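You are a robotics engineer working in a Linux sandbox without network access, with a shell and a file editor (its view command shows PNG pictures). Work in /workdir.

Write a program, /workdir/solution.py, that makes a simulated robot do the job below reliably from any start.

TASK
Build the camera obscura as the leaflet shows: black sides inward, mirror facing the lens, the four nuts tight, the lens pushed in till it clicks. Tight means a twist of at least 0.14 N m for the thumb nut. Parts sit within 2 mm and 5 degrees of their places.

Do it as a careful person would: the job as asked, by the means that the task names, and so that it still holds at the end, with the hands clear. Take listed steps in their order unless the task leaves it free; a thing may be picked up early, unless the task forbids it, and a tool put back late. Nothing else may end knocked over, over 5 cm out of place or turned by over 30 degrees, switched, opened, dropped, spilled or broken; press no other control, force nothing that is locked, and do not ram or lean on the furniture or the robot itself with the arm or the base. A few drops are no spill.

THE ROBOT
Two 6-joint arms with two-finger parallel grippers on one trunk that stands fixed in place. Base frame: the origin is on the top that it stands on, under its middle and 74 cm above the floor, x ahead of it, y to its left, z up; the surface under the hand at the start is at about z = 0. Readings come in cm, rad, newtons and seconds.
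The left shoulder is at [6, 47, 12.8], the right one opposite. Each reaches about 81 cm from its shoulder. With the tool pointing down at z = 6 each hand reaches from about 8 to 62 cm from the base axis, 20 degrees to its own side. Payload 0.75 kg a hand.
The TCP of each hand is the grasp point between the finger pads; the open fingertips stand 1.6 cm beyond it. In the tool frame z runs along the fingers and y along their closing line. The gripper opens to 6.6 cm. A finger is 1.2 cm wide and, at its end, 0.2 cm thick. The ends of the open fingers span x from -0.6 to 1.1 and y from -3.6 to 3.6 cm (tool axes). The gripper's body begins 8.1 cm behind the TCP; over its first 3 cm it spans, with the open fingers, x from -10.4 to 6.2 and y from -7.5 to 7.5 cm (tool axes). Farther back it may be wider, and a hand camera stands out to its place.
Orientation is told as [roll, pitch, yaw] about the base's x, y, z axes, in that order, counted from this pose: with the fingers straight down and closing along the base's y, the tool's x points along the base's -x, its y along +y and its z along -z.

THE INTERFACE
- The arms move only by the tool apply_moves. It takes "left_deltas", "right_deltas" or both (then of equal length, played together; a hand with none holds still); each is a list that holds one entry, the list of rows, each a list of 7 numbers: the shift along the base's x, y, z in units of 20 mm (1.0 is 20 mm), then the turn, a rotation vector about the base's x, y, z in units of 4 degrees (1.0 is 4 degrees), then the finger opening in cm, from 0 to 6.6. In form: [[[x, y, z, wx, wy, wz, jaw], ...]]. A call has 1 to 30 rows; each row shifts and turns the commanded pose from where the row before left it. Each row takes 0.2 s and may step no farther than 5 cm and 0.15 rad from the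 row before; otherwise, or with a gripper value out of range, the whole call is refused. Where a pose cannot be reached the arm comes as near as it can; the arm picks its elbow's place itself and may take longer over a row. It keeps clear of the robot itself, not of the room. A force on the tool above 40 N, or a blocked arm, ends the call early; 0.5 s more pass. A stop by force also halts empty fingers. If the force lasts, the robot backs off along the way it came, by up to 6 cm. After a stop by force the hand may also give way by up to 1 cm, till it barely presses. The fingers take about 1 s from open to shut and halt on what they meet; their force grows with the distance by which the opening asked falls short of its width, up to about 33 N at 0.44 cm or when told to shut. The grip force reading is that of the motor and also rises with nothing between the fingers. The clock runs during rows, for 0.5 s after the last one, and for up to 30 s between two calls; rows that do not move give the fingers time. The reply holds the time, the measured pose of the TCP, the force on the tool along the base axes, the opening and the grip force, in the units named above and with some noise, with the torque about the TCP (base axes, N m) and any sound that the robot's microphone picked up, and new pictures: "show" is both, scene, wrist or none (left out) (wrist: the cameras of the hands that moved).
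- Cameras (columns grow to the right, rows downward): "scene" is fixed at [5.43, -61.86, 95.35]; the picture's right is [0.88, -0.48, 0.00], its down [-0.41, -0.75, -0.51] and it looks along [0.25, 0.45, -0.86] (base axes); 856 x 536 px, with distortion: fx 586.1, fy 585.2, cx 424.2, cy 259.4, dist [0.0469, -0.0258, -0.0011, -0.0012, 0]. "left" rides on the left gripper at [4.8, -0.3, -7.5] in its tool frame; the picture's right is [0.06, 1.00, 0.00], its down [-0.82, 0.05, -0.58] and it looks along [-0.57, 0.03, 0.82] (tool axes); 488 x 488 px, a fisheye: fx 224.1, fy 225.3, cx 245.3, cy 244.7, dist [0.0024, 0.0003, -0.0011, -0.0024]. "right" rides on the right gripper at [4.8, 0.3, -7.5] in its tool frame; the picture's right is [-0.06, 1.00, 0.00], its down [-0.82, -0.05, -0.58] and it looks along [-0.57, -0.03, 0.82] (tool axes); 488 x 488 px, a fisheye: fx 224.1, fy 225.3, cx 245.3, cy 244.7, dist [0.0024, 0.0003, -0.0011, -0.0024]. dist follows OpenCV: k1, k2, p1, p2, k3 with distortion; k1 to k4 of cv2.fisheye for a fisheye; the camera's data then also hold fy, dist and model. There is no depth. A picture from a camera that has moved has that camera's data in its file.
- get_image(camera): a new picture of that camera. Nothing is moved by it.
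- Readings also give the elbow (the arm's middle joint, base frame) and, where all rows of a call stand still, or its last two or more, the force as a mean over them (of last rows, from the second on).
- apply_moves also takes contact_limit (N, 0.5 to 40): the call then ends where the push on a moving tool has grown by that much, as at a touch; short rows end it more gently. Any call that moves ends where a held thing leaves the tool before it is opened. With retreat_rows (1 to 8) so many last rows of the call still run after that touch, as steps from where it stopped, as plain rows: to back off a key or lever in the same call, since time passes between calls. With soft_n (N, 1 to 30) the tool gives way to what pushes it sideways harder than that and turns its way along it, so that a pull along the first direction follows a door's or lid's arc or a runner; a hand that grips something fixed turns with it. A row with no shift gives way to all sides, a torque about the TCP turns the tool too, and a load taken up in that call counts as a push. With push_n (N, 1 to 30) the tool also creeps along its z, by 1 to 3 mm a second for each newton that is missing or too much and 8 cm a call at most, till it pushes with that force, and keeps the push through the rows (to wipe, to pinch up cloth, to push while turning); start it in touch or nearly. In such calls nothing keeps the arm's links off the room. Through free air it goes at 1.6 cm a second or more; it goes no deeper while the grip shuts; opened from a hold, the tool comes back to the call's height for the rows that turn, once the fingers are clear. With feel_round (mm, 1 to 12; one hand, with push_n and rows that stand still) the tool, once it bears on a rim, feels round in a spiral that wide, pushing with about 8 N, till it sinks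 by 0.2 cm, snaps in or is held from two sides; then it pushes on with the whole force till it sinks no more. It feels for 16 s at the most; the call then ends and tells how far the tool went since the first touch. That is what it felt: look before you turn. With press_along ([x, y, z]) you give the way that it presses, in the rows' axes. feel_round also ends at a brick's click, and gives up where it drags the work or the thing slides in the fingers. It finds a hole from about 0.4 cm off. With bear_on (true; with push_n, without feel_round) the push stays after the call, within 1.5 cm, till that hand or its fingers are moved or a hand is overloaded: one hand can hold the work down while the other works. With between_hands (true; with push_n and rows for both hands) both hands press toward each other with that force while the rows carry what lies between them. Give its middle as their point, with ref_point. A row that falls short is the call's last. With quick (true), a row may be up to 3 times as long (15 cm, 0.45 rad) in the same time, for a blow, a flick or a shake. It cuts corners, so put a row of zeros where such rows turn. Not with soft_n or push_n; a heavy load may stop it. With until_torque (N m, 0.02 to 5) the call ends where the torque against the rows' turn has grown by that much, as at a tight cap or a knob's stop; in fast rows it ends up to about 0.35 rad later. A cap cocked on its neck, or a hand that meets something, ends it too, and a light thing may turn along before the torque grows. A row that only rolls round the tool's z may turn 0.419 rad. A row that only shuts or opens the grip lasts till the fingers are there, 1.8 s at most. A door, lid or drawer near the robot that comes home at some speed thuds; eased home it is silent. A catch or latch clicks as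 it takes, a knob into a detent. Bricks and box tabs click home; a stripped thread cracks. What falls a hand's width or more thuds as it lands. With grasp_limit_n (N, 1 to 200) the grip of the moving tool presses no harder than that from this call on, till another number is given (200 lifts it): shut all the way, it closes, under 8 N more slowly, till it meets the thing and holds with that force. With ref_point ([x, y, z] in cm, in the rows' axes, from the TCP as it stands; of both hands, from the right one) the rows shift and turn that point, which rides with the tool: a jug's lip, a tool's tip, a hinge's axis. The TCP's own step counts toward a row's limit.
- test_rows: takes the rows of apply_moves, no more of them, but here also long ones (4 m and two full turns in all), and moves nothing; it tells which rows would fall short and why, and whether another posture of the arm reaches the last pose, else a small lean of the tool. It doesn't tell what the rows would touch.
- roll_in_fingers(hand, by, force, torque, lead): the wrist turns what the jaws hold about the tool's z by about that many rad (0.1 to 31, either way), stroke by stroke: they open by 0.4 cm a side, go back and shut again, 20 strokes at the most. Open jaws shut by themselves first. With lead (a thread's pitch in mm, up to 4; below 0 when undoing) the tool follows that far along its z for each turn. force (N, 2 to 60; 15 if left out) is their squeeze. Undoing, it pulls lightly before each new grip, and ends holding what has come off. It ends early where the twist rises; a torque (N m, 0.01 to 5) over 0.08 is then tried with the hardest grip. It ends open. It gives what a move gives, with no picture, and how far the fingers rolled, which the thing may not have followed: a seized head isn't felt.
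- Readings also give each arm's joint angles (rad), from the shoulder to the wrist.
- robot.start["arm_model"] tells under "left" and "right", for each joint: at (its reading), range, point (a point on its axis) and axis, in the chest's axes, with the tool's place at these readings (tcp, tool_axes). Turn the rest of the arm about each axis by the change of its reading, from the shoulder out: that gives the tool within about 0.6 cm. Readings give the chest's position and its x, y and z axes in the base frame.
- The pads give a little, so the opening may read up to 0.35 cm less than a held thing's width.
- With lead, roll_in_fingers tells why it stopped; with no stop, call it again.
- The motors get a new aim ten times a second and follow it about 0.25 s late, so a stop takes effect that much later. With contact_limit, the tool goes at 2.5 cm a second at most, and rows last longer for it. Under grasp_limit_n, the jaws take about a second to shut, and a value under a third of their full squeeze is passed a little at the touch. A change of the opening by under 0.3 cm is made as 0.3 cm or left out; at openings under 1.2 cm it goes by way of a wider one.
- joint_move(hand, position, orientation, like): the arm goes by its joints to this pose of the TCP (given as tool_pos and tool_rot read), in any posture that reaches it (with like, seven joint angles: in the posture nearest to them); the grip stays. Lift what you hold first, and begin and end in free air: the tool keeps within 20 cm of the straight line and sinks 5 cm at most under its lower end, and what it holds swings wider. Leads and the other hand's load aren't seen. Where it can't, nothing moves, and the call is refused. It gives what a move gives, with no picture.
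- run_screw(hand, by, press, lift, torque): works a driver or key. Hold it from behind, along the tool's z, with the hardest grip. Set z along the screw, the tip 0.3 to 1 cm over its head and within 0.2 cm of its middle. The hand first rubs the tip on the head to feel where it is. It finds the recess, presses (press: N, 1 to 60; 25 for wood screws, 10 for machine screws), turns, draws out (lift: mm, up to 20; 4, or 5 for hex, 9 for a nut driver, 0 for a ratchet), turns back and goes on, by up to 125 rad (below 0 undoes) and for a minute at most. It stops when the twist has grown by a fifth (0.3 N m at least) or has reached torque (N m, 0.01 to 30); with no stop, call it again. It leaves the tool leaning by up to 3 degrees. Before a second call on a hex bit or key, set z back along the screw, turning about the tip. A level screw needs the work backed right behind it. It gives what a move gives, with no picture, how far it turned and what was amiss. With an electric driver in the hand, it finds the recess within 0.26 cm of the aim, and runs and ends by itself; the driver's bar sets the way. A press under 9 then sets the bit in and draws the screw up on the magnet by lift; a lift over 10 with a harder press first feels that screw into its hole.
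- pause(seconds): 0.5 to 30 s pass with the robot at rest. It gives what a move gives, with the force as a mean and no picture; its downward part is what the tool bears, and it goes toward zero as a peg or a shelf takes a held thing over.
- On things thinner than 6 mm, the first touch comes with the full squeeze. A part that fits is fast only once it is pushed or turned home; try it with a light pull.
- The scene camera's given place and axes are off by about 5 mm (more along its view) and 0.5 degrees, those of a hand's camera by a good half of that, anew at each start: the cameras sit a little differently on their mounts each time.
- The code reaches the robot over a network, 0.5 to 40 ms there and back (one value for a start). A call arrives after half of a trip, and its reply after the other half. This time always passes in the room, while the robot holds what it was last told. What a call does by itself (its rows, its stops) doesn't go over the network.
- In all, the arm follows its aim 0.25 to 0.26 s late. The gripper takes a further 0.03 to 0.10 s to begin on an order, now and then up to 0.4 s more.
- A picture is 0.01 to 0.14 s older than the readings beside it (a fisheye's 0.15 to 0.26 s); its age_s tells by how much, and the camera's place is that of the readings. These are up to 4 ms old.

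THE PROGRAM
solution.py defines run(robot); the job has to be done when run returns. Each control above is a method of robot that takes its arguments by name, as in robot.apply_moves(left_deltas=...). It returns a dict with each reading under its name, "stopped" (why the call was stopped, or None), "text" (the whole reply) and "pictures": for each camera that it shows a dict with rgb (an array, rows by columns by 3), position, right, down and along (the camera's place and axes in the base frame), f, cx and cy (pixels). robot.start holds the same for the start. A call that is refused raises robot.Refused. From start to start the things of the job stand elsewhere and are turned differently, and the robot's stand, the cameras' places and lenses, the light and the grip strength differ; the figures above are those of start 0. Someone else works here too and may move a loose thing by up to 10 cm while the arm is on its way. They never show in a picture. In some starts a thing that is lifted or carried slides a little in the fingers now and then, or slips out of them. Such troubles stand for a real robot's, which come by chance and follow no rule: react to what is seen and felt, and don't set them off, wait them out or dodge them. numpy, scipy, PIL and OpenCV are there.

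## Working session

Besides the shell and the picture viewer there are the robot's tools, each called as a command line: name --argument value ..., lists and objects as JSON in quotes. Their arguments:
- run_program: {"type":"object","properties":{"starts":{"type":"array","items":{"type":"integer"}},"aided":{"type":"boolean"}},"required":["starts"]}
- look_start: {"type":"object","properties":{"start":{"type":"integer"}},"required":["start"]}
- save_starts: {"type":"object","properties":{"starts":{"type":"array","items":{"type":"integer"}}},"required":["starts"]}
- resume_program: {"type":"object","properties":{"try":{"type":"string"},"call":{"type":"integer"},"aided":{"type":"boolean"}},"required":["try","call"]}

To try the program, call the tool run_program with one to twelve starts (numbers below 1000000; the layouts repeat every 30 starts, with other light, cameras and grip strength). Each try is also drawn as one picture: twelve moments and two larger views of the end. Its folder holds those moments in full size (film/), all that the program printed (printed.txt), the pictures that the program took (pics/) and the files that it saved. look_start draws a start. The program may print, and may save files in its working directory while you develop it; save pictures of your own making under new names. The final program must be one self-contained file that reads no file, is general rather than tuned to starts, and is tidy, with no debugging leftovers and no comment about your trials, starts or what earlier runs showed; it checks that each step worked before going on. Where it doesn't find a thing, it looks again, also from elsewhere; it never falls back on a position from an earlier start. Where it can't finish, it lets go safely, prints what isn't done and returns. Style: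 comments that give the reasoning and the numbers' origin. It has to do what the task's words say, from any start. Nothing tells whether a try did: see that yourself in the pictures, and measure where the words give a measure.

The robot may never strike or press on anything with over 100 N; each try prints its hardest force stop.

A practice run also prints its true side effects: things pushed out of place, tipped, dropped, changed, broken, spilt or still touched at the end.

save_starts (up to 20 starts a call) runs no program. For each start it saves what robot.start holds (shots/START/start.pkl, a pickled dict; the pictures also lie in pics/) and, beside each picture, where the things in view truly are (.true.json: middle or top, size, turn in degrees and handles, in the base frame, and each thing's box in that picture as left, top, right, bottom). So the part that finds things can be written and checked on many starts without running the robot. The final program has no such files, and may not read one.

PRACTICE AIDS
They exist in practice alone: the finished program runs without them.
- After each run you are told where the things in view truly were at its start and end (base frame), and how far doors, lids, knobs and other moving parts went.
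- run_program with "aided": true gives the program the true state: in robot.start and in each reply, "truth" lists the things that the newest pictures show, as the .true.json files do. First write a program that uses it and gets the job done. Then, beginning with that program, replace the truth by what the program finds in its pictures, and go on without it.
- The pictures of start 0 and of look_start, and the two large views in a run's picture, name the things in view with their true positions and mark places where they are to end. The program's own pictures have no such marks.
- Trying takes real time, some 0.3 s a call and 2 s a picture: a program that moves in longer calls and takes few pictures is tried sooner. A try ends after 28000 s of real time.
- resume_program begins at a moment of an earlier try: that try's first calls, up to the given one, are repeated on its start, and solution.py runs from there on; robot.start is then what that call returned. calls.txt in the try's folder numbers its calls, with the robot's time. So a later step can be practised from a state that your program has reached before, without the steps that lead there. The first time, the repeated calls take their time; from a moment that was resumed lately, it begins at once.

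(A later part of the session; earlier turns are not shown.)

```bash
cd /workdir; ls src dev; wc -l src/*.py
```

```text
dev:
__pycache__
a.png
arm0.py
b.png
cal.py
cal22.pkl
cal28.pkl
cal3.pkl
cal5.pkl
cal6.pkl
cal8.pkl
close.pkl
dbg.py
dv.py
errs.pkl
fake.py
fitshape.py
harness.py
mont.py
mont0.png
mont1.png
mont2.png
mont3.png
mont4.png
o1
o2
parts.py
plot.py
t1.py
t10.py
t11.py
t12.py
t13.py
t14.py
t15.py
t16.py
t17.py
t18.py
t19.py
t2.py
t20.py
t21.py
t22.py
t23.py
t24.py
t25.py
t26.py
t27.py
t28.py
t3.py
t4.py
t5.py
t6.py
t7.py
t8.py
t9.py
tab.py
u.py
vis.py

src:
__pycache__
a_geo.py
b_arm.py
c_shapes.py
d_vision.py
e_find.py
f_rig.py
g_survey.py
h_plan.py
i_hand.py
   78 src/a_geo.py
   98 src/b_arm.py
  239 src/c_shapes.py
  206 src/d_vision.py
  235 src/e_find.py
  223 src/f_rig.py
   85 src/g_survey.py
  114 src/h_plan.py
  114 src/i_hand.py
 1392 total
```

```bash
cd /workdir; cat src/a_geo.py src/b_arm.py src/c_shapes.py
```

```text
import functools
import itertools

import cv2
import numpy as np
from scipy.spatial.transform import Rotation

# ---------------------------------------------------------------- frames (cm, rad)

EYE = np.eye(4)
DEG = np.pi / 180


def frame(place=(0, 0, 0), axes=EYE[:3, :3]):
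    T = EYE.copy()
    T[:3, :3], T[:3, 3] = axes, place
    return T


def turn(vector):
    return cv2.Rodrigues(np.array(vector, float))[0]


def twist(six):
    """A shift and a rotation vector as a frame."""
    return frame(six[:3], turn(six[3:]))


def untwist(T):
    return np.r_[T[:3, 3], Rotation.from_matrix(T[:3, :3]).as_rotvec()]


def shift(x=0., y=0., z=0.):
    return frame((x, y, z))


def about(axis, angle):
    c, s, T = np.cos(angle), np.sin(angle), EYE.copy()
    i, j = (axis + 1) % 3, (axis + 2) % 3
    T[i, i], T[i, j], T[j, i], T[j, j] = c, -s, s, c
    return T


def flat(x, y, yaw, z=0.):
    return shift(x, y, z) @ about(2, yaw)


def yaw_of(T):
    return np.arctan2(T[1, 0], T[0, 0])


def inv(T):
    return frame(-T[:3, 3] @ T[:3, :3], T[:3, :3].T)


def at(T, points):
    return np.asarray(points, float) @ T[:3, :3].T + T[:3, 3]


def norm(v):
    return np.sqrt(np.square(v).sum(-1))


def unit(v):
    return v / (norm(v)[..., None] + 1e-12)


def wrap(angle):
    return (angle + np.pi) % (2 * np.pi) - np.pi


def offset(A, B):
    """The shift and the turn, along the base's axes, that lead from frame A to frame B."""
    return np.r_[B[:3, 3] - A[:3, 3], untwist(B @ inv(A))[3:]]


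def moved(T, six):
    return frame(T[:3, 3] + six[:3], turn(six[3:]) @ T[:3, :3])
from a_geo import *

# ---------------------------------------------------------------- arms

DOWN = about(1, np.pi)  # the tool's axes where its orientation reads zero
OPEN = 6.6
# Link lengths and joint ranges as in robot.start["arm_model"], without its locked third joint.
ELBOW_OUT, UPPER_ARM, FOREARM, HAND = 5.95, 30., 30., 19.98
LOW = np.array([-3.05, -1.81, .03, -3.05, -1.83, -3.05])
HIGH = np.array([3.05, 1.22, 3.10, 3.05, 2.19, 3.05])
# The true tool differs from the read one by an offset of each joint, a sag of five joints per
# N m of weight, a shift and tilt of the shoulder, and a shift and turn of the tool. These are
# the expected sizes of those 22 numbers; their values are measured anew with the cameras.
ERROR_SIZE = np.r_[np.array([1, 1.2, 1.5, 3, 3, 3, .1, .3, .8, .8, .8]) * DEG,
                   .6, .3, .6, .3 * DEG, .3 * DEG, .15, .1, .3, [.25 * DEG] * 3]


def links(q):
    """Frames of the upper arm, forearm and tool, seen from the shoulder."""
    upper = about(2, q[0]) @ about(1, q[1])
    fore = upper @ shift(ELBOW_OUT, 0, UPPER_ARM) @ about(1, q[2])
    wrist = fore @ shift(z=FOREARM) @ about(2, q[3]) @ about(1, q[4]) @ about(2, q[5])
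    return upper, fore, wrist @ shift(z=HAND)


def joint_angles(T):
    """The elbow-up inverse of links(); None beyond reach."""
    wrist = T[:3, 3] - HAND * T[:3, 2]
    upper, kink = np.hypot(ELBOW_OUT, UPPER_ARM), np.arctan2(ELBOW_OUT, UPPER_ARM)
    cosine = (wrist @ wrist - upper ** 2 - FOREARM ** 2) / (2 * upper * FOREARM)
    if abs(cosine) >= 1:
        return None
    bend, waist = np.arccos(cosine), np.arctan2(wrist[1], wrist[0])
    pitch = (np.arctan2(np.hypot(*wrist[:2]), wrist[2]) - kink
             - np.arctan2(FOREARM * np.sin(bend), upper + FOREARM * cosine))
    M = (about(2, waist) @ about(1, pitch + bend + kink)).T @ T
    return np.array([waist, pitch, bend + kink, np.arctan2(M[1, 2], M[0, 2]),
                     np.arccos(np.clip(M[2, 2], -1, 1)), np.arctan2(M[2, 1], -M[2, 0])])


def weight_torques(q):
    """About what the links' weight (some 0.8 kg each) twists the joints with, in N m."""
    upper, fore, tool = links(q)
    elbow, wrist = fore[:3, 3], at(fore, (0, 0, FOREARM))
    middles = np.array([.7 * elbow, (elbow + wrist) / 2, at(tool, (-1, 0, 8 - HAND))])
    hinges = [(0, 0 * elbow, upper[:3, 1]), (1, elbow, fore[:3, 1]), (2, wrist, fore[:3, 2]),
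              (2, wrist, (fore @ about(2, q[3]))[:3, 1]), (2, wrist, tool[:3, 2])]
    levers = [((middles[first:] - point).sum(0), axis) for first, point, axis in hinges]
    return .08 * np.array([lever[0] * axis[1] - lever[1] * axis[0] for lever, axis in levers])


def stick(q):
    """How far each motor's aim has to lead its joint before friction lets go; at the shoulder this grows with the load."""
    return np.array([2.5, 4 + 2 * abs(weight_torques(q)[0]), 5, 3, 2.5, 3]) * 1e-3


class Arm:
    """One arm: its readings, what they truly mean, and where its motors are aimed."""

    def __init__(self, name, start):
        self.name, self.side = name, 1 if name == "left" else -1
        self.shoulder = np.add(start["chest position"], start["arm_model"][name]["point"][1])
        self.error = np.zeros(len(ERROR_SIZE))
        self.note(start)
        self.aim, self.jaw, self.load = self.q, OPEN, None
        picture = start["pictures"][name]
        axes = np.stack([picture[key] for key in ("right", "down", "along")], 1)
        self.mount = twist(untwist(inv(self.as_read(self.q)) @ frame(picture["position"], axes)))

    def note(self, reply):
        axes = Rotation.from_euler("xyz", reply[self.name + "_tool_rot"]).as_matrix()
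        q = joint_angles(frame(reply[self.name + "_tool_pos"] - self.shoulder, axes) @ DOWN)
        self.q, self.gap = self.q if q is None else q, reply[self.name + "_finger_gap"]

    def as_read(self, q):
        return shift(*self.shoulder) @ links(q)[2]

    def stand(self, error):
        return frame(self.shoulder + error[11:14], turn([*error[14:16], 0]))

    def pose(self, q=None, error=None):
        """Where the tool truly is at these readings."""
        q, error = self.q if q is None else q, self.error if error is None else error
        bent = q + error[:6] + np.r_[0, error[6:11] * weight_torques(q)]
        return self.stand(error) @ links(bent)[2] @ twist(error[16:])

    def angles(self, T):
        """The readings at which the tool is truly at T; None beyond reach."""
        q = joint_angles(inv(self.stand(self.error)) @ T @ inv(twist(self.error[16:])))
        if q is None:
            return None
        q = q - self.error[:6]
        return q - np.r_[0, self.error[6:11] * weight_torques(q)]

    def rows(self, aims):
        """Rows for apply_moves that take the motors' aim through these joint angles."""
        poses = [self.as_read(q) for q in (self.aim, *aims)]
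        return [[*(offset(a, b) / np.repeat([2, 4 * DEG], 3)).tolist(), self.jaw] for a, b in zip(poses, poses[1:])]
from b_arm import *

# ---------------------------------------------------------------- shapes

TABLE, WOOD, BRASS, BLACK, PALE, HOLE, ANY = range(7)
# Each stuff's usual colour as a share of the table's; ANY (the mirror, glass) may show anything.
TINT = np.array([[1, 1, 1], [.62, .42, .36], [.75, .6, .25], [.2, .21, .25], [.95, 1, 1.15], [.15, .1, .08], [0, 0, 0]])
# A solid is drawn out along one axis; its outline is given in the two that follow (y, z for x).
ALONG = {"x": np.eye(3)[:, [1, 2, 0]], "y": np.eye(3)[:, [2, 0, 1]], "z": np.eye(3)}


def following(points):
    return np.roll(points, -1, 0)


class Prism:
    """A convex outline drawn out from low to high; face is (direction, stuff) for one odd face."""

    def __init__(self, outline, low, high, stuff, axis="z", face=None, top=None):
        axes, count = ALONG[axis], len(outline)
        below = np.c_[outline, np.full(count, low)] @ axes.T
        above = np.c_[top or outline, np.full(count, high)] @ axes.T
        sides = unit(np.cross(following(below) - below, above - below))
        sides *= np.sign(sides[0] @ (below[0] - below.mean(0)))
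        self.normals = np.vstack([sides, -axes[:, 2], axes[:, 2]])
        self.levels = np.r_[(sides * below).sum(1), -low, high]
        self.stuff = np.full(count + 2, stuff)
        if face:
            self.stuff[np.argmax(self.normals @ face[0])] = face[1]
        self.lines = np.stack([np.vstack([below, above, below]), np.vstack([following(below), following(above), above])], 1)

    def hit(self, eye, rays):
        slope = self.normals @ rays.T
        reach = (self.levels - self.normals @ eye)[:, None] / np.where(np.abs(slope) < 1e-9, 1e-9, slope)
        enter = np.where(slope < 0, reach, -np.inf)
        face, near = enter.argmax(0), enter.max(0)
        met = (near > 0) & (near < np.where(slope < 0, np.inf, reach).min(0))
        return np.where(met, near, np.inf), self.normals[face], self.stuff[face]

    def distance(self, points):
        return (self.normals @ points.T - self.levels[:, None]).max(0)

    def outline(self, eye):
        return self.lines


class Rod:
    """A cylinder."""

    def __init__(self, middle, radius, low, high, stuff, axis="z"):
        self.axes, self.middle, self.stuff = ALONG[axis], np.array([*middle, 0.]), stuff
        self.radius, self.low, self.high = radius, low, high
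        angles = np.arange(24) * np.pi / 12
        rings = [self.point(angles, level) for level in (low, high)]
        self.lines = np.stack([np.vstack(rings), np.vstack([following(ring) for ring in rings])], 1)

    def point(self, angles, level):
        local = np.c_[self.radius * np.cos(angles), self.radius * np.sin(angles), np.full(len(angles), level)]
        return (local + self.middle) @ self.axes.T

    def hit(self, eye, rays):
        eye, rays = eye @ self.axes - self.middle, rays @ self.axes
        a, b = np.square(rays[:, :2]).sum(1) + 1e-12, rays[:, :2] @ eye[:2]
        square = b * b - a * (eye[:2] @ eye[:2] - self.radius ** 2)
        root = np.sqrt(np.maximum(square, 0))
        ends = np.array([[self.low - eye[2]], [self.high - eye[2]]]) / np.where(np.abs(rays[:, 2]) < 1e-9, 1e-9, rays[:, 2])
        side, near = (-b - root) / a, np.maximum((-b - root) / a, ends.min(0))
        met = (square > 0) & (near > 0) & (near < np.minimum((root - b) / a, ends.max(0)))
        normals = np.where((side >= near)[:, None], (eye + near[:, None] * rays) * [1, 1, 0] / self.radius,
                           -np.sign(rays) * [0, 0, 1])
        return np.where(met, near, np.inf), normals @ self.axes.T, np.full(len(rays), self.stuff)

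    def distance(self, points):
        points = points @ self.axes - self.middle
        return np.maximum(norm(points[:, :2]) - self.radius, np.maximum(self.low - points[:, 2], points[:, 2] - self.high))

    def outline(self, eye):
        x, y, _ = eye @ self.axes - self.middle
        if np.hypot(x, y) < 1.2 * self.radius:
            return self.lines
        grazing = np.arctan2(y, x) + np.array([1, -1]) * np.arccos(self.radius / np.hypot(x, y))
        return np.vstack([self.lines, np.stack([self.point(grazing, self.low), self.point(grazing, self.high)], 1)])


def spread(lines, lengths, step):
    """Points along these lines, one for each step of the given lengths, and the lines' directions there."""
    ends = np.cumsum(lengths)
    places = np.arange(step / 2, ends[-1], step)
    which = np.searchsorted(ends, places)
    way = lines[which, 1] - lines[which, 0]
    return lines[which, 1] - way * ((ends[which] - places) / lengths[which])[:, None], unit(way)


class Shape:
    def __init__(self, *solids):
        self.solids = solids
        lines = np.vstack([solid.lines for solid in solids])
        self.low, self.high = lines.min((0, 1)), lines.max((0, 1))
        self.middle = (self.low + self.high) / 2
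        self.radius = norm(lines - self.middle).max()
        self.skin = spread(lines, norm(lines[:, 1] - lines[:, 0]), max(.4, self.radius / 20))[0]

    def distance(self, points):
        """At most the points' distance from the shape; below zero inside it."""
        return np.min([solid.distance(points) for solid in self.solids], 0)


class Thing:
    pivot = EYE

    def __init__(self, shape, T, name=""):
        self.shape, self.T, self.name = shape, T, name

    @property
    def middle(self):
        return at(self.T, self.shape.middle)

    @property
    def members(self):
        return [self]

    def put(self, T):
        self.T = T


class Group:
    """Things that move as one, in the frame of the first."""
    pivot = EYE

    def __init__(self, *members):
        self.members = list(members)

    @property
    def T(self):
        return self.members[0].T

    def put(self, T):
        change = twist(untwist(T @ inv(self.T)))
        for member in self.members:
            member.T = change @ member.T


def corners(x, y):
    x, y = [(-a, a) if np.isscalar(a) else a for a in (x, y)]
    return [(x[0], y[0]), (x[1], y[0]), (x[1], y[1]), (x[0], y[1])]


def box(x, y, z, stuff, **more):
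    """x and y are spans, or half widths about zero."""
    return Prism(corners(x, y), *z, stuff, **more)


def fence(x, inner, outer, z, stuff):
    """Four walls round a square whose middle is at this x."""
    return [box((x - outer, x + outer), y, z, stuff) for y in ((-outer, -inner), (inner, outer))] + \
           [box((x + a, x + b), inner, z, stuff) for a, b in ((-outer, -inner), (inner, outer))]


def panel(half):
    return box(half, .2, (0, PANEL_HEIGHT), WOOD, face=((0, 1, 0), BLACK))


# The kit's parts, measured in close pictures. Each has z = 0 at its underside. The base's -x is the lens end.
RODS = [(7.2, 4.3), (7.2, -4.3), (-7.2, -4.3), (-7.2, 4.3)]
FLOOR, POCKET, ROD_TOP, PANEL_HEIGHT, BORE, WINDOW, KNOB = 1.8, 1.4, 11., 7.6, 3.8, 2., -3.65
BASE = Shape(box(9.5, 6.4, (0, POCKET), WOOD), box(9.25, 6.15, (POCKET, FLOOR), WOOD), box(6, 4, (FLOOR, FLOOR + .01), BLACK),
             *fence(WINDOW, 2.77, 3.07, (FLOOR, 2.2), BRASS), *[Rod(place, .2, FLOOR, ROD_TOP, BRASS) for place in RODS])
MIRROR = Shape(Prism([(0, -2.7), (0, 2.7), (6.2, 2.7), (.9, -2.7)], -2.7, 2.7, BLACK, "y", ((-1, 0, 1), ANY)))
POST = Shape(*[box(x, y, (0, 8), WOOD) for x, y in (  # grooved on its +x and +y faces
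    ((-1.1, .6), (-1.1, .6)), ((.6, 1.1), (-1.1, -.25)), ((-1.1, -.25), (.6, 1.1)), ((.6, 1.1), (.25, 1.1)), ((.25, .6), (.6, 1.1)))],
    Rod((0, 0), .3, -.005, 8.005, HOLE))
SIDE, END = Shape(panel(6.55)), Shape(panel(3.65))
BOARD = Shape(panel(3.65), Rod((BORE, 0), 1.8, -1.2, -.2, BRASS, "y"), Rod((BORE, 0), 1.53, -1.205, .205, ANY, "y"))
PLATE = Shape(*[box(x, y, (0, .8), WOOD) for x, y in (
    ((-8.3, -.6), 5.4), ((4.6, 8.3), 5.4), ((-.6, 4.6), (2.6, 5.4)), ((-.6, 4.6), (-5.4, -2.6)))],
    *fence(WINDOW, 2.98, 3.23, (.8, 1.32), BRASS), Rod((KNOB, 0), .76, 1.4, 2.75, BRASS),
    *[Rod(place, .3, .75, .805, HOLE) for place in RODS])
NUT = Shape(Rod((0, 0), 1, 0, 1.2, BRASS), Rod((0, 0), .23, 1.1, 1.205, HOLE))
SCREEN = Shape(*fence(0, 2.5, 2.9, (0, 1.4), WOOD), box(2.5, 2.5, (0, .8), PALE))
HOOD = Shape(box((-3.6, -3.33), 3.6, (0, 5.5), BLACK), box((3.33, 3.6), 3.33, (0, 2.15), BLACK),
             *[Prism([(0, -3.33), (0, 3.6), (2, 3.6), (5.5, -1.3), (5.5, -3.33)], *y, BLACK, "y") for y in ((-3.6, -3.33), (3.33, 3.6))])
STAND = Shape(box(3, 3, (0, .75), WOOD), *[box(3, y, (.75, 1.8), WOOD) for y in ((.26, 1.16), (-1.16, -.26))])
# The lens alone has its origin on its axis, where the spigot begins.
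LENS = Shape(Rod((0, 0), 1.85, -2.8, 0, BRASS, "x"), Rod((0, 0), 1.95, -3.5, -2.8, BRASS, "x"),
             Rod((0, 0), 1.45, 0, 1.18, BRASS, "x"), Rod((0, 0), 1.59, -3.505, -3.4, BLACK, "x"))
CRADLE = Shape(box((-3.8, .3), 2.8, (0, .6), WOOD), *[box((-3.8, .3), y, (.6, 1.62), WOOD) for y in ((2.04, 2.8), (-2.8, -2.04))])
# The leaflet is an A3 sheet on a wedge, with 1 cm to spare. It is told by its three rows of four brown drawings.
LEAFLET = Shape(Prism([(0, -1), (0, 15), (28, 15), (28, 13.5)], -22.2, 22.2, ANY, "y"))
DRAWN_AT = (3.1, 10.7, 18.6)
DRAWINGS = Shape(*[box((.52 * z - .3, .52 * z + .3), (y - 2, y + 2), (z - 1, z + 1), WOOD) for z in DRAWN_AT for y in (-15.3, -5, 5, 15.6)])

# The robot, as far as it hides things or could touch them.
TIP = 1.7  # how far the fingers end beyond the TCP
RAIL = box((-4, 3), 8, (-11, -7.9), ANY)  # what the hand's own camera sees of the palm
PALM = Shape(box((-10.4, 6.2), 7.5, (-12, -8.1), ANY), box((3.6, 6), 1.6, (-8.1, -7), ANY), box((-8, 5), 5, (-24, -12), ANY))
LINKS = Shape(box((-3.5, 4), 5.5, (-4, UPPER_ARM + 4), ANY)), Shape(box(4, 4.5, (-4, FOREARM + 3), ANY))
ARM_FOOT = Shape(Rod((0, 0), 11.3, 0, 2, ANY), Rod((0, 0), 7.5, 2, 16, ANY), box((-17, 0), 5, (0, 8), ANY))
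MAST = Shape(Rod((0, 0), 4.9, 0, 4.5, ANY), Rod((0, 0), 4.2, 4.5, 6.5, ANY), Rod((0, 0), 3.1, 6.5, 12.5, ANY))
POLE = Shape(Prism(corners((-2, 1.5), 1.7), 10, 60, ANY, top=corners((-19, -15.5), 1.7)))  # leans back from the mast


def fingers(gap):
    """The two tapered blades, and the thicker roots behind them."""
    blades, roots = [], []
    for side in (1, -1):
        def section(x, y):
            return corners(x, side * (gap / 2 + np.array(y)))
        blades.append(Prism(section((-2.36, 1.94), (.585, 2.73)), -4.3, TIP, BLACK, top=section((-.23, .76), (0, .18))))
        roots.append(Prism(section((-2.5, 3.45), (.2, 2.9)), -8.2, -4.3, ANY, top=section((-2.5, 3.3), (.2, 2.8))))
    return blades, roots


@functools.cache
def finger_shape(gap):
    return Shape(*sum(fingers(gap), []))


def hand_parts(tool, gap):
    return [Thing(finger_shape(round(gap, 1)), tool, "fingers"), Thing(PALM, tool, "palm")]


def arm_parts(arm, q):
    return [Thing(shape, shift(*arm.shoulder) @ T, "arm") for shape, T in zip(LINKS, links(q))]


def clearance(movers, obstacles, far=4.):
    """About the least distance between two sets of things, as far as it is under far."""
    for mover, obstacle in itertools.product(movers, obstacles):
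        if norm(mover.middle - obstacle.middle) < mover.shape.radius + obstacle.shape.radius + far:
            for a, b in ((mover, obstacle), (obstacle, mover)):
                points = at(inv(a.T) @ b.T, b.shape.skin)
                near = points[((points > a.shape.low - far) & (points < a.shape.high + far)).all(1)]
                if len(near):
                    far = min(far, a.shape.distance(near).min())
    return far


def lowest(thing):
    return at(thing.T, thing.shape.skin)[:, 2].min()
```

```bash
cd /workdir; cat src/d_vision.py src/f_rig.py
```

```text
from c_shapes import *

# ---------------------------------------------------------------- pictures


def cast(things, eye, rays):
    """What each ray meets first: its distance, the normal and stuff there, and which thing (-1: the table)."""
    depth, normals = np.full(len(rays), np.inf), np.tile([0, 0, 1.], (len(rays), 1))
    stuff, which = np.full(len(rays), TABLE), np.full(len(rays), -1)
    for number, thing in enumerate(things):
        way = thing.middle - eye
        slack = way @ way - thing.shape.radius ** 2
        some = np.nonzero(rays @ way > np.sqrt(slack))[0] if slack > 0 else np.arange(len(rays))
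        if len(some):
            axes = thing.T[:3, :3]
            local_eye, local_rays = (eye - thing.T[:3, 3]) @ axes, rays[some] @ axes
            for solid in thing.shape.solids:
                distance, normal, kind = solid.hit(local_eye, local_rays)
                nearer = distance < depth[some]
                met = some[nearer]
                depth[met], normals[met], stuff[met], which[met] = distance[nearer], normal[nearer] @ axes.T, kind[nearer], number
    return depth, normals, stuff, which


class View:
    """A hand camera's picture, placed by the arm's readings."""
    RIM = 240  # the fisheye's circle, in pixels

    def __init__(self, arm, picture, robot=()):
        self.arm, self.q, self.gap, self.slack, self.robot = arm, arm.q, arm.gap, np.zeros(6), robot
        self.focal, self.centre = np.array([picture["f"], picture["fy"]]), np.array([picture["cx"], picture["cy"]])
        self.bend, self.rgb = np.r_[picture["dist"][::-1], 1], picture["rgb"]
        # The table is the brightest large thing in sight; all colours are taken relative to it.
        some = self.rgb[:260:4, ::4].reshape(-1, 3).astype(np.float32)
        self.white = np.median(some[some.sum(1) >= np.percentile(some.sum(1), 70)], 0)
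        self.fingers = Shape(*sum(fingers(self.gap), []), RAIL)
        self.place()

    def place(self):
        self.tool = self.arm.pose(self.q)
        self.T = self.tool @ self.arm.mount @ twist(self.slack)
        self.eye, self.hand = self.T[:3, 3], Thing(self.fingers, self.T @ inv(self.arm.mount))

    def pixels(self, points):
        """Of points in the camera's own axes."""
        radius = np.hypot(points[..., 0], points[..., 1]) + 1e-9
        angle = np.arctan2(radius, points[..., 2])
        return points[..., :2] * (angle * np.polyval(self.bend, np.minimum(angle ** 2, 2)) / radius)[..., None] * self.focal + self.centre

    def project(self, points):
        return self.pixels(at(inv(self.T), points))

    def rays(self, pixels):
        plain = (pixels - self.centre) / self.focal
        angle = radius = norm(plain) + 1e-9
        for _ in range(2):
            angle = radius / np.polyval(self.bend, np.minimum(angle ** 2, 2))
        return np.c_[plain * (np.sin(angle) / radius)[:, None], np.cos(angle)] @ self.T[:3, :3].T

    def shows(self, pixels):
        return norm(pixels - 243.5) < self.RIM

    def edges(self, thing, others, step=3.):
        """Points on the thing's visible edges, with the change of colour expected across each."""
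        to_camera = inv(self.T) @ thing.T
        middle = at(to_camera, thing.shape.middle)
        if np.arccos(middle[2] / norm(middle)) - thing.shape.radius / norm(middle) > 1.1:
            return None
        eye = at(inv(thing.T), self.eye)
        lines = np.vstack([solid.outline(eye) for solid in thing.shape.solids])
        ends = self.pixels(at(to_camera, lines))
        points, ways = spread(lines, norm(ends[:, 1] - ends[:, 0]), step)
        pixels = self.pixels(at(to_camera, points))
        points, ways, pixels = [a[self.shows(pixels)] for a in (points, ways, pixels)]
        if len(points) < 8:
            return None
        across = unit(self.pixels(at(to_camera, points + .01 * ways)) - pixels)[:, ::-1] * [-1, 1]
        # Rays half a pixel to either side of each point tell what lies there, a third whether it is hidden.
        sight = at(thing.T, points) - self.eye
        rays = np.vstack([self.rays(pixels - across / 2), self.rays(pixels + across / 2), unit(sight)])
        scene = [thing, *[other for other in others if other is not thing], self.hand]
        depth, normals, stuff, which = [a.reshape(3, len(points), *a.shape[1:]) for a in cast(scene, self.eye, rays)]
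        met = np.minimum(depth, 1e3)[..., None] * rays.reshape(3, -1, 3)
        crease = ((normals[0] * normals[1]).sum(1) < .8) | (np.abs(((met[0] - met[1]) * normals[0]).sum(1)) > .1)
        seen = (depth[2] > norm(sight) - .05) & (which[:2] == 0).any(0) & (crease | (stuff[0] != stuff[1]))
        seen &= ~((which[:2] > 0) & (depth[:2] < norm(sight) - 1)).any(0)
        colour = TINT[stuff] * (.75 + .25 * normals[..., 2:])
        change = (colour[1] - colour[0]) * (stuff[:2] != ANY).all(0)[:, None]
        return Edges(self, thing, points[seen], across[seen], change[seen]) if seen.sum() >= 8 else None


class Edges:
    """Points on a thing's edges in one view, and where the picture really has them."""

    def __init__(self, view, thing, points, across, change):
        self.view, self.thing, self.points, self.across, self.change = view, thing, points, across, change
        self.strong = norm(change) > .2

    def in_camera(self):
        return at(inv(self.view.T) @ self.thing.T, self.points)

    def match(self, reach):
        """Looks across each edge, so many pixels far, for the expected change of colour."""
        pixels, steps = self.view.pixels(self.in_camera()), np.arange(-reach - 1.5, reach + 1.51, .5)
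        line = pixels[:, None] + steps[:, None] * self.across[:, None]
        strip = (line[:, None] + np.array([-1, 0, 1])[:, None, None] * (self.across[:, ::-1] * [1, -1])[:, None, None])
        colours = cv2.remap(self.view.rgb, strip.reshape(len(line), -1, 2).astype(np.float32), None, cv2.INTER_LINEAR)
        colours = colours.reshape(len(line), 3, -1, 3).mean(1) / self.view.white
        slope, steps = colours[:, 3:] - colours[:, :-3], (steps[3:] + steps[:-3]) / 2
        answer = np.where(self.strong[:, None], (slope * unit(self.change)[:, None]).sum(2), norm(slope))
        inner, half = answer[:, 1:-1], np.maximum(.35 * norm(self.change), .08)
        peaks = (inner >= answer[:, :-2]) & (inner > answer[:, 2:]) & (inner > .03)
        belief = np.where(peaks, inner / (np.abs(inner) + half[:, None]), 0)
        best, rows = (belief * np.exp(-.72 * (steps[1:-1] / reach) ** 2)).argmax(1), np.arange(len(line))
        a, b, c = [answer[rows, best + k] for k in range(3)]
        self.goal = (pixels * self.across).sum(1) + steps[best + 1] + .25 * (a - c) / np.minimum(a - 2 * b + c, -1e-6)
        self.belief = belief[rows, best]
        self.weight = self.belief * np.where(self.strong, 1, .4)

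    def misses(self):
        return self.goal - (self.view.pixels(self.in_camera()) * self.across).sum(1)

    def equations(self, scale):
        """Normal equations for a shift and turn of the camera; points far off count little."""
        points = self.in_camera()
        level = (self.view.pixels(points + 1e-4 * np.r_[np.zeros((1, 3)), np.eye(3)][:, None]) * self.across).sum(2)
        slope, miss = (level[1:] - level[0]).T / 1e-4, self.goal - level[0]
        J = -np.c_[slope, np.cross(points, slope)]
        weighted = J.T * (self.weight / (1 + (miss / scale) ** 2))
        return weighted @ J, weighted @ miss

    def agreement(self):
        """For each point, from 0 to 1: how clearly the picture has an edge just there."""
        return np.minimum(self.belief / .45, 1) * np.exp(-.5 * (self.misses() / .8) ** 2)


def carried(T):
    """Takes a shift and turn in frame T's axes to the axes that T is given in."""
    axes = T[:3, :3]
    return np.block([[axes, np.cross(T[:3, 3], axes.T).T], [np.zeros((3, 3)), axes]])


# How far one picture's camera may lie from where the calibrated arm puts it (cm, rad).
CAMERA_SLACK = np.repeat([.06, .15 * DEG], 3)


def adjust(views, loose, others, reaches, calibrate=False):
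    """Moves things till their edges lie on the pictures' edges, searching ever less far.

    loose maps each thing to how far it may shift and turn along the axes of its pivot. With calibrate,
    the arms' errors are found too. Gives the edges as last matched.
    """
    arms = list(dict.fromkeys(view.arm for view in views)) if calibrate else []
    sizes = {**loose, **{arm: ERROR_SIZE for arm in arms}, **{view: CAMERA_SLACK for view in views if calibrate}}
    ends = np.cumsum([len(size) for size in sizes.values()])
    index = {key: np.arange(end - len(sizes[key]), end) for key, end in zip(sizes, ends)}
    stiffness, guess = 1 / np.square(np.concatenate(list(sizes.values()))), {thing: thing.T for thing in loose}
    owner = {member: thing for thing in loose for member in thing.members}
    x = np.concatenate([np.zeros(6 * len(loose)), *[arm.error for arm in arms], *[view.slack for view in views if calibrate]])
    for number, reach in enumerate(reaches):
        if number % 2 == 0:
            found = [view.edges(member, [*owner, *others]) for view in views for member in owner]
            found = [edges for edges in found if edges]
            levers = {view: np.array([untwist(inv(view.tool @ view.arm.mount) @ view.arm.pose(view.q, view.arm.error + nudge)
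                                              @ view.arm.mount) for nudge in 1e-5 * np.eye(len(ERROR_SIZE))]).T / 1e-5
                      for view in views if calibrate}
        for edges in found:
            edges.match(reach)
        for scale in np.maximum(reach * np.array([.6, .3, .15]), .5):
            H, g = np.diag(stiffness), -stiffness * x
            for edges in found:
                view, thing, (A, b) = edges.view, owner[edges.thing], edges.equations(scale)
                M, where = -carried(inv(view.T) @ thing.T @ thing.pivot), index[thing]
                if calibrate:
                    M, where = np.c_[M, levers[view], np.eye(6)], np.r_[where, index[view.arm], index[view]]
                H[np.ix_(where, where)] += M.T @ A @ M
                g[where] += M.T @ b
            x = x + np.linalg.solve(H, g)
            for thing in loose:
                thing.put(guess[thing] @ thing.pivot @ twist(x[index[thing]]) @ inv(thing.pivot))
            for view in views if calibrate else []:
                view.arm.error, view.slack = x[index[view.arm]], x[index[view]]
                view.place()
    return found


def agreement(found):
    """The share of the clear edges that the pictures confirm."""
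    marks = np.concatenate([[0], *[edges.agreement()[edges.strong] for edges in found]])
    return marks.sum() / (len(marks) + 4)


def centre_camera(arm, views):
    """The camera sits a few millimetres off its given place; the fingers in its pictures tell by how much."""
    corrections = []
    for view in views:
        blades = fingers(view.gap)[0]
        for blade in blades:
            blade.lines = blade.lines[[4, 5, 8, 10]]  # the tip's and the two long edges that are sharp
        model, view.hand = Thing(Shape(*blades), view.tool), Thing(Shape(RAIL), view.tool)
        fit = agreement(adjust([view], {model: np.repeat([.3, .003], 3)}, [], (14, 10, 6, 4, 2, 1.5)))
        corrections.append((fit, untwist(inv(model.T) @ view.tool)))
    best = sorted(corrections, key=lambda pair: -pair[0])[:5]
    arm.mount = twist(np.median([six for _, six in best], 0)) @ arm.mount
    for view in views:
        view.place()
from e_find import *

# ---------------------------------------------------------------- moving


class Trouble(Exception):
    """A step did not work."""


FINE = np.array([.6, 1.5, .8, 1.5, 1.5, 2]) * 1e-3  # a joint this near its goal is left alone (about 0.4 mm each)
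HOME = np.array([0, -.35, 1.75, 0, 1.74, 0])  # the hand 28 cm ahead of its shoulder, pointing down from 28 cm
STRAIGHT = np.arctan2(ELBOW_OUT, UPPER_ARM)  # the elbow's reading when the arm is stretched


def strain(q):
    """How awkward a posture is: 0 when easy, infinite when too near a joint's end or full stretch."""
    if q is None or (q < LOW + .07).any() or (q > HIGH - .07).any() or q[2] < STRAIGHT + 20 * DEG or q[4] < .3:
        return np.inf
    return (max(0, STRAIGHT + 50 * DEG - q[2]) / (15 * DEG)) ** 2 + (max(0, abs(q[3]) - .9) / .5) ** 2


def raised(q, height):
    """The posture with the wrist that much higher, drawn in as far as reach demands."""
    T = links(q)[2]
    wrist = T[:3, 3] - HAND * T[:3, 2]
    top = wrist[2] + height
    radius = min(norm(wrist[:2]), np.sqrt(max(max(norm(wrist), 57) ** 2 - top ** 2, 100)))
    higher = joint_angles(shift(*(unit(wrist[:2]) * radius - wrist[:2]), height) @ T)
    if higher is None:
        return q
    higher[5] = q[5] + wrap(higher[5] - q[5])
    return np.clip(higher, LOW + .07, HIGH - .07)


def detour(start, goal, free):
    """Grows random trees of free moves from both ends, upward and toward the drawn-in posture, till they meet."""
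    trees, dice = ([[start]], [[goal]]), np.random.default_rng(0)
    for side in (0, 1) * 150:
        chain = trees[side][dice.integers(len(trees[side]))]
        via = raised(chain[-1], dice.uniform(0, 8))
        via = via + dice.uniform(0, 1) ** 2 * (HOME - via) * [.3, 1, 1, 1, 1, 0] + dice.normal(0, [.1, .04, .06, .06, .06, .3])
        if (via > LOW + .07).all() and (via < HIGH - .07).all() and strain(via) < np.inf and free([chain[-1], via]):
            trees[side].append(chain + [via])
            other = min(trees[1 - side], key=lambda other: norm((other[-1] - via) * [3, 3, 2, 1, 1, .5]))
            if free([via, other[-1]]):
                way = (chain + [via] + other[::-1])[::1 - 2 * side]
                for k in range(len(way) - 2, 0, -1):
                    if free([way[k - 1], way[k + 1]]):
                        del way[k]
                return way
    return None


class Rig:
    """The robot with its two arms, and the things that it has to keep clear of."""

    def __init__(self, robot):
        self.robot, self.reply, self.things = robot, robot.start, []
        self.floor = ROD_TOP  # till all things are found, the hands stay above the tallest
        self.left, self.right = self.arms = [Arm(name, robot.start) for name in ("left", "right")]
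        self.fixed = [Thing(MAST, EYE, "mast"), Thing(POLE, EYE, "mast"), *[Thing(ARM_FOOT, shift(*arm.shoulder[:2]), "foot") for arm in self.arms]]

    def other(self, arm):
        return self.right if arm is self.left else self.left

    def call(self, control, **arguments):
        self.reply = getattr(self.robot, control)(**arguments)
        for arm in self.arms:
            arm.note(self.reply)
        return self.reply

    def send(self, aims, still=0, show="none", **options):
        """Takes each arm's motors through its list of aims. False if the call was stopped."""
        count = max(map(len, aims.values())) + still
        rows = {arm: (arm.rows(path) + [[0] * 6 + [arm.jaw]] * count)[:count] for arm, path in aims.items()}
        for first in range(0, count, 30):
            deltas = {arm.name + "_deltas": [some[first:first + 30]] for arm, some in rows.items()}
            reply = self.call("apply_moves", show=show if first + 30 >= count else "none", **deltas, **options)
            if reply["stopped"] or "out of reach" in reply["text"]:
                print("   stop:", [line[:150] for line in reply["text"].split("\n") if not line.startswith(("left", "right", "chest", "clock", "stops"))])  # dev
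                for arm in aims:
                    arm.aim = arm.q
                return False
        for arm, path in aims.items():
            arm.aim = path[-1] if len(path) else arm.aim
        return True

    def follow(self, paths, free=True, **options):
        """Moves along joint paths, each aim leading its joint by what friction holds back.

        The aim drifts a little with every row. In free air it is therefore reckoned anew from where the joints stop.
        """
        before, aims, ways = {arm: arm.q for arm in paths}, {}, {}
        for arm, path in paths.items():
            ways[arm] = np.clip(np.diff([arm.q, *path], axis=0) * len(path) / FINE / 1.5, -1, 1)
            ways[arm] *= np.abs(ways[arm]) > .66
            aims[arm] = path + ways[arm] * stick(path[-1])
        done = self.send(aims, **options)
        for arm in paths if done and free else ():
            sliding = (np.abs(arm.q - before[arm]) > 2 * FINE) & (np.abs(ways[arm][-1]) == 1)
            lead = stick(arm.q)
            arm.aim = arm.q + np.where(sliding, ways[arm][-1] * lead, np.clip(arm.aim - arm.q, -.8 * lead, .8 * lead))
        return done

    def line(self, arm, T, step=1.5):
        """Joint angles along the straight way to a pose."""
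        start = arm.pose()
        way = offset(start, T)
        count = int(max(norm(way[:3]) / step, norm(way[3:]) / .1)) + 1
        path = [arm.angles(moved(start, way * (k + 1) / count)) for k in range(count)]
        if any(q is None or (q < LOW).any() or (q > HIGH).any() or abs(q[5] - arm.q[5]) > 2 for q in path):
            raise Trouble("a straight move is out of reach")

    def glide(self, arm, T, step=1.5, **options):
        return self.follow({arm: self.line(arm, T, step)}, **options)

    def settle(self, arm, T, within=.1, point=(0, 0, 0), rounds=8):
        """Corrects in free air till that point of the tool is so near its place; in height twice as much is let pass."""
        for _ in range(rounds):
            miss = (at(arm.pose(), point) - at(T, point)) * [1, 1, .5]
            if norm(miss) < within and norm(offset(arm.pose(), T)[3:]) < .3 * DEG + within / 20:
                return True
            self.glide(arm, T)
        return False

    def relax(self, arm):
        """Aims the motors at where the joints are, after a control that has moved their aim by itself."""
        self.call("joint_move", hand=arm.name, position=self.reply[arm.name + "_tool_pos"],
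                  orientation=self.reply[arm.name + "_tool_rot"], like=self.reply[arm.name + "_joint angles"])
        arm.aim = arm.q

    def grip(self, arm, opening, still=1, **options):
        arm.jaw = opening
        return self.send({arm: []}, still, **options)

    def body(self, arm, q, gap=None):
        """The hand and what it holds."""
        tool = arm.pose(q)
        held = [Thing(arm.load.shape, tool @ arm.hold, arm.load.name)] if arm.load else []
        return hand_parts(tool, arm.gap if gap is None else gap) + held

    def robot_parts(self, arm):
        """What this arm's hand and camera have to reckon with of the robot."""
        other = self.other(arm)
        return self.fixed + arm_parts(other, other.q) + self.body(other, other.q)

    def room(self, arm, q, far=4.):
        """How far the hand, its load and the forearm are from everything in this posture."""
        body, (upper, fore) = self.body(arm, q), arm_parts(arm, q)
        obstacles = self.things + self.robot_parts(arm)
        far = clearance(body, obstacles + [upper], min(far, min(map(lowest, body)) - self.floor))
        return clearance([fore], obstacles, far)

    def sweep(self, arm, postures, pace=1.):
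        """Joint angles, row by row, straight through these postures: 3.5 cm or 0.12 rad a row at most."""
        path = []
        for a, b in zip(postures, postures[1:]):
            poses = [links(q)[2] for q in np.linspace(a, b, 7)]
            ways = np.array([offset(*pair) for pair in zip(poses, poses[1:])]) * 6 / pace
            path += list(np.linspace(a, b, int(max(norm(ways[:, :3]).max() / 3.5, norm(ways[:, 3:]).max() / .12)) + 2)[1:])

    def route(self, arm, goal):
        """A way to this posture that keeps 2.5 cm from things, or as far as its nearer end allows."""
        start = arm.q
        ends = [(links(q)[2][:3, 3], self.room(arm, q, 2.5)) for q in (start, goal)]

        def clear(q):
            need = min(2.5, *[room - .15 + .15 * norm(links(q)[2][:3, 3] - place) for place, room in ends])
            return self.room(arm, q, need) >= need

        def free(way):
            path = self.sweep(arm, way)
            return all(clear(q) for q in path[::2]) and all(clear(q) for q in path[1::2])

        ways = [[start, goal], *[[start, raised(start, h), raised(goal, h), goal] for h in (4, 8, 13, 19)]]
        way = next(filter(free, ways), None) or detour(start, goal, free)
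        if way is None:
            raise Trouble("no clear way for the " + arm.name + " arm")
        return self.sweep(arm, way, .8 if arm.load else 1)

    def travel(self, arm, goal, **options):
        if not self.follow({arm: self.route(arm, goal)}, **options):
            raise Trouble("the " + arm.name + " arm was stopped on its way")

    def park(self, arm):
        if np.abs(arm.q - HOME)[:5].max() > .2:
            self.travel(arm, np.r_[HOME[:5], arm.q[5]])

    def view(self, arm):
        """The view in the last reply."""
        return View(arm, self.reply["pictures"][arm.name], self.robot_parts(arm) + arm_parts(arm, arm.q)[:1])

    def snap(self, arm):
        self.send({arm: []}, 1, "wrist")
        return self.view(arm)

    def vantage(self, arm, point, distance, yaw):
        """An easy, clear posture with that point in the open part of the picture, the hand turned about so."""
        outward, choices = unit(np.r_[point[:2] - arm.shoulder[:2], 0]), []
        for lean, extra in itertools.product((0, 12, 24, 36, 48), (0, .3, -.3)):
            axes = turn(np.cross(outward, [0, 0, 1]) * lean * DEG) @ (about(2, yaw + extra) @ DOWN)[:3, :3]
            eye = point - distance * axes @ unit(np.array([-.08, 0, 1]))
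            q = arm.angles(frame(eye - axes @ arm.mount[:3, 3], axes))
            choices.append((strain(q) + (lean / 25) ** 2 + abs(extra), q))
        for cost, q in sorted(choices, key=lambda choice: choice[0]):
            if cost < np.inf and self.room(arm, q) >= 3:
                return q
        return None

    def look_at(self, arm, point, distance, roll=0.):
        """A list with a view of that point, or an empty one if the arm cannot get there."""
        q = self.vantage(arm, point, distance, np.arctan2(*(point - arm.shoulder)[1::-1]) - roll)
        try:
            return [] if q is None else [self.look_from(arm, q)]
        except Trouble:
            return []

    def look_from(self, arm, q):
        # A picture is up to 0.26 s old, so the hand rests for two rows first.
        self.travel(arm, q, still=2, show="wrist")
        return self.view(arm)
```

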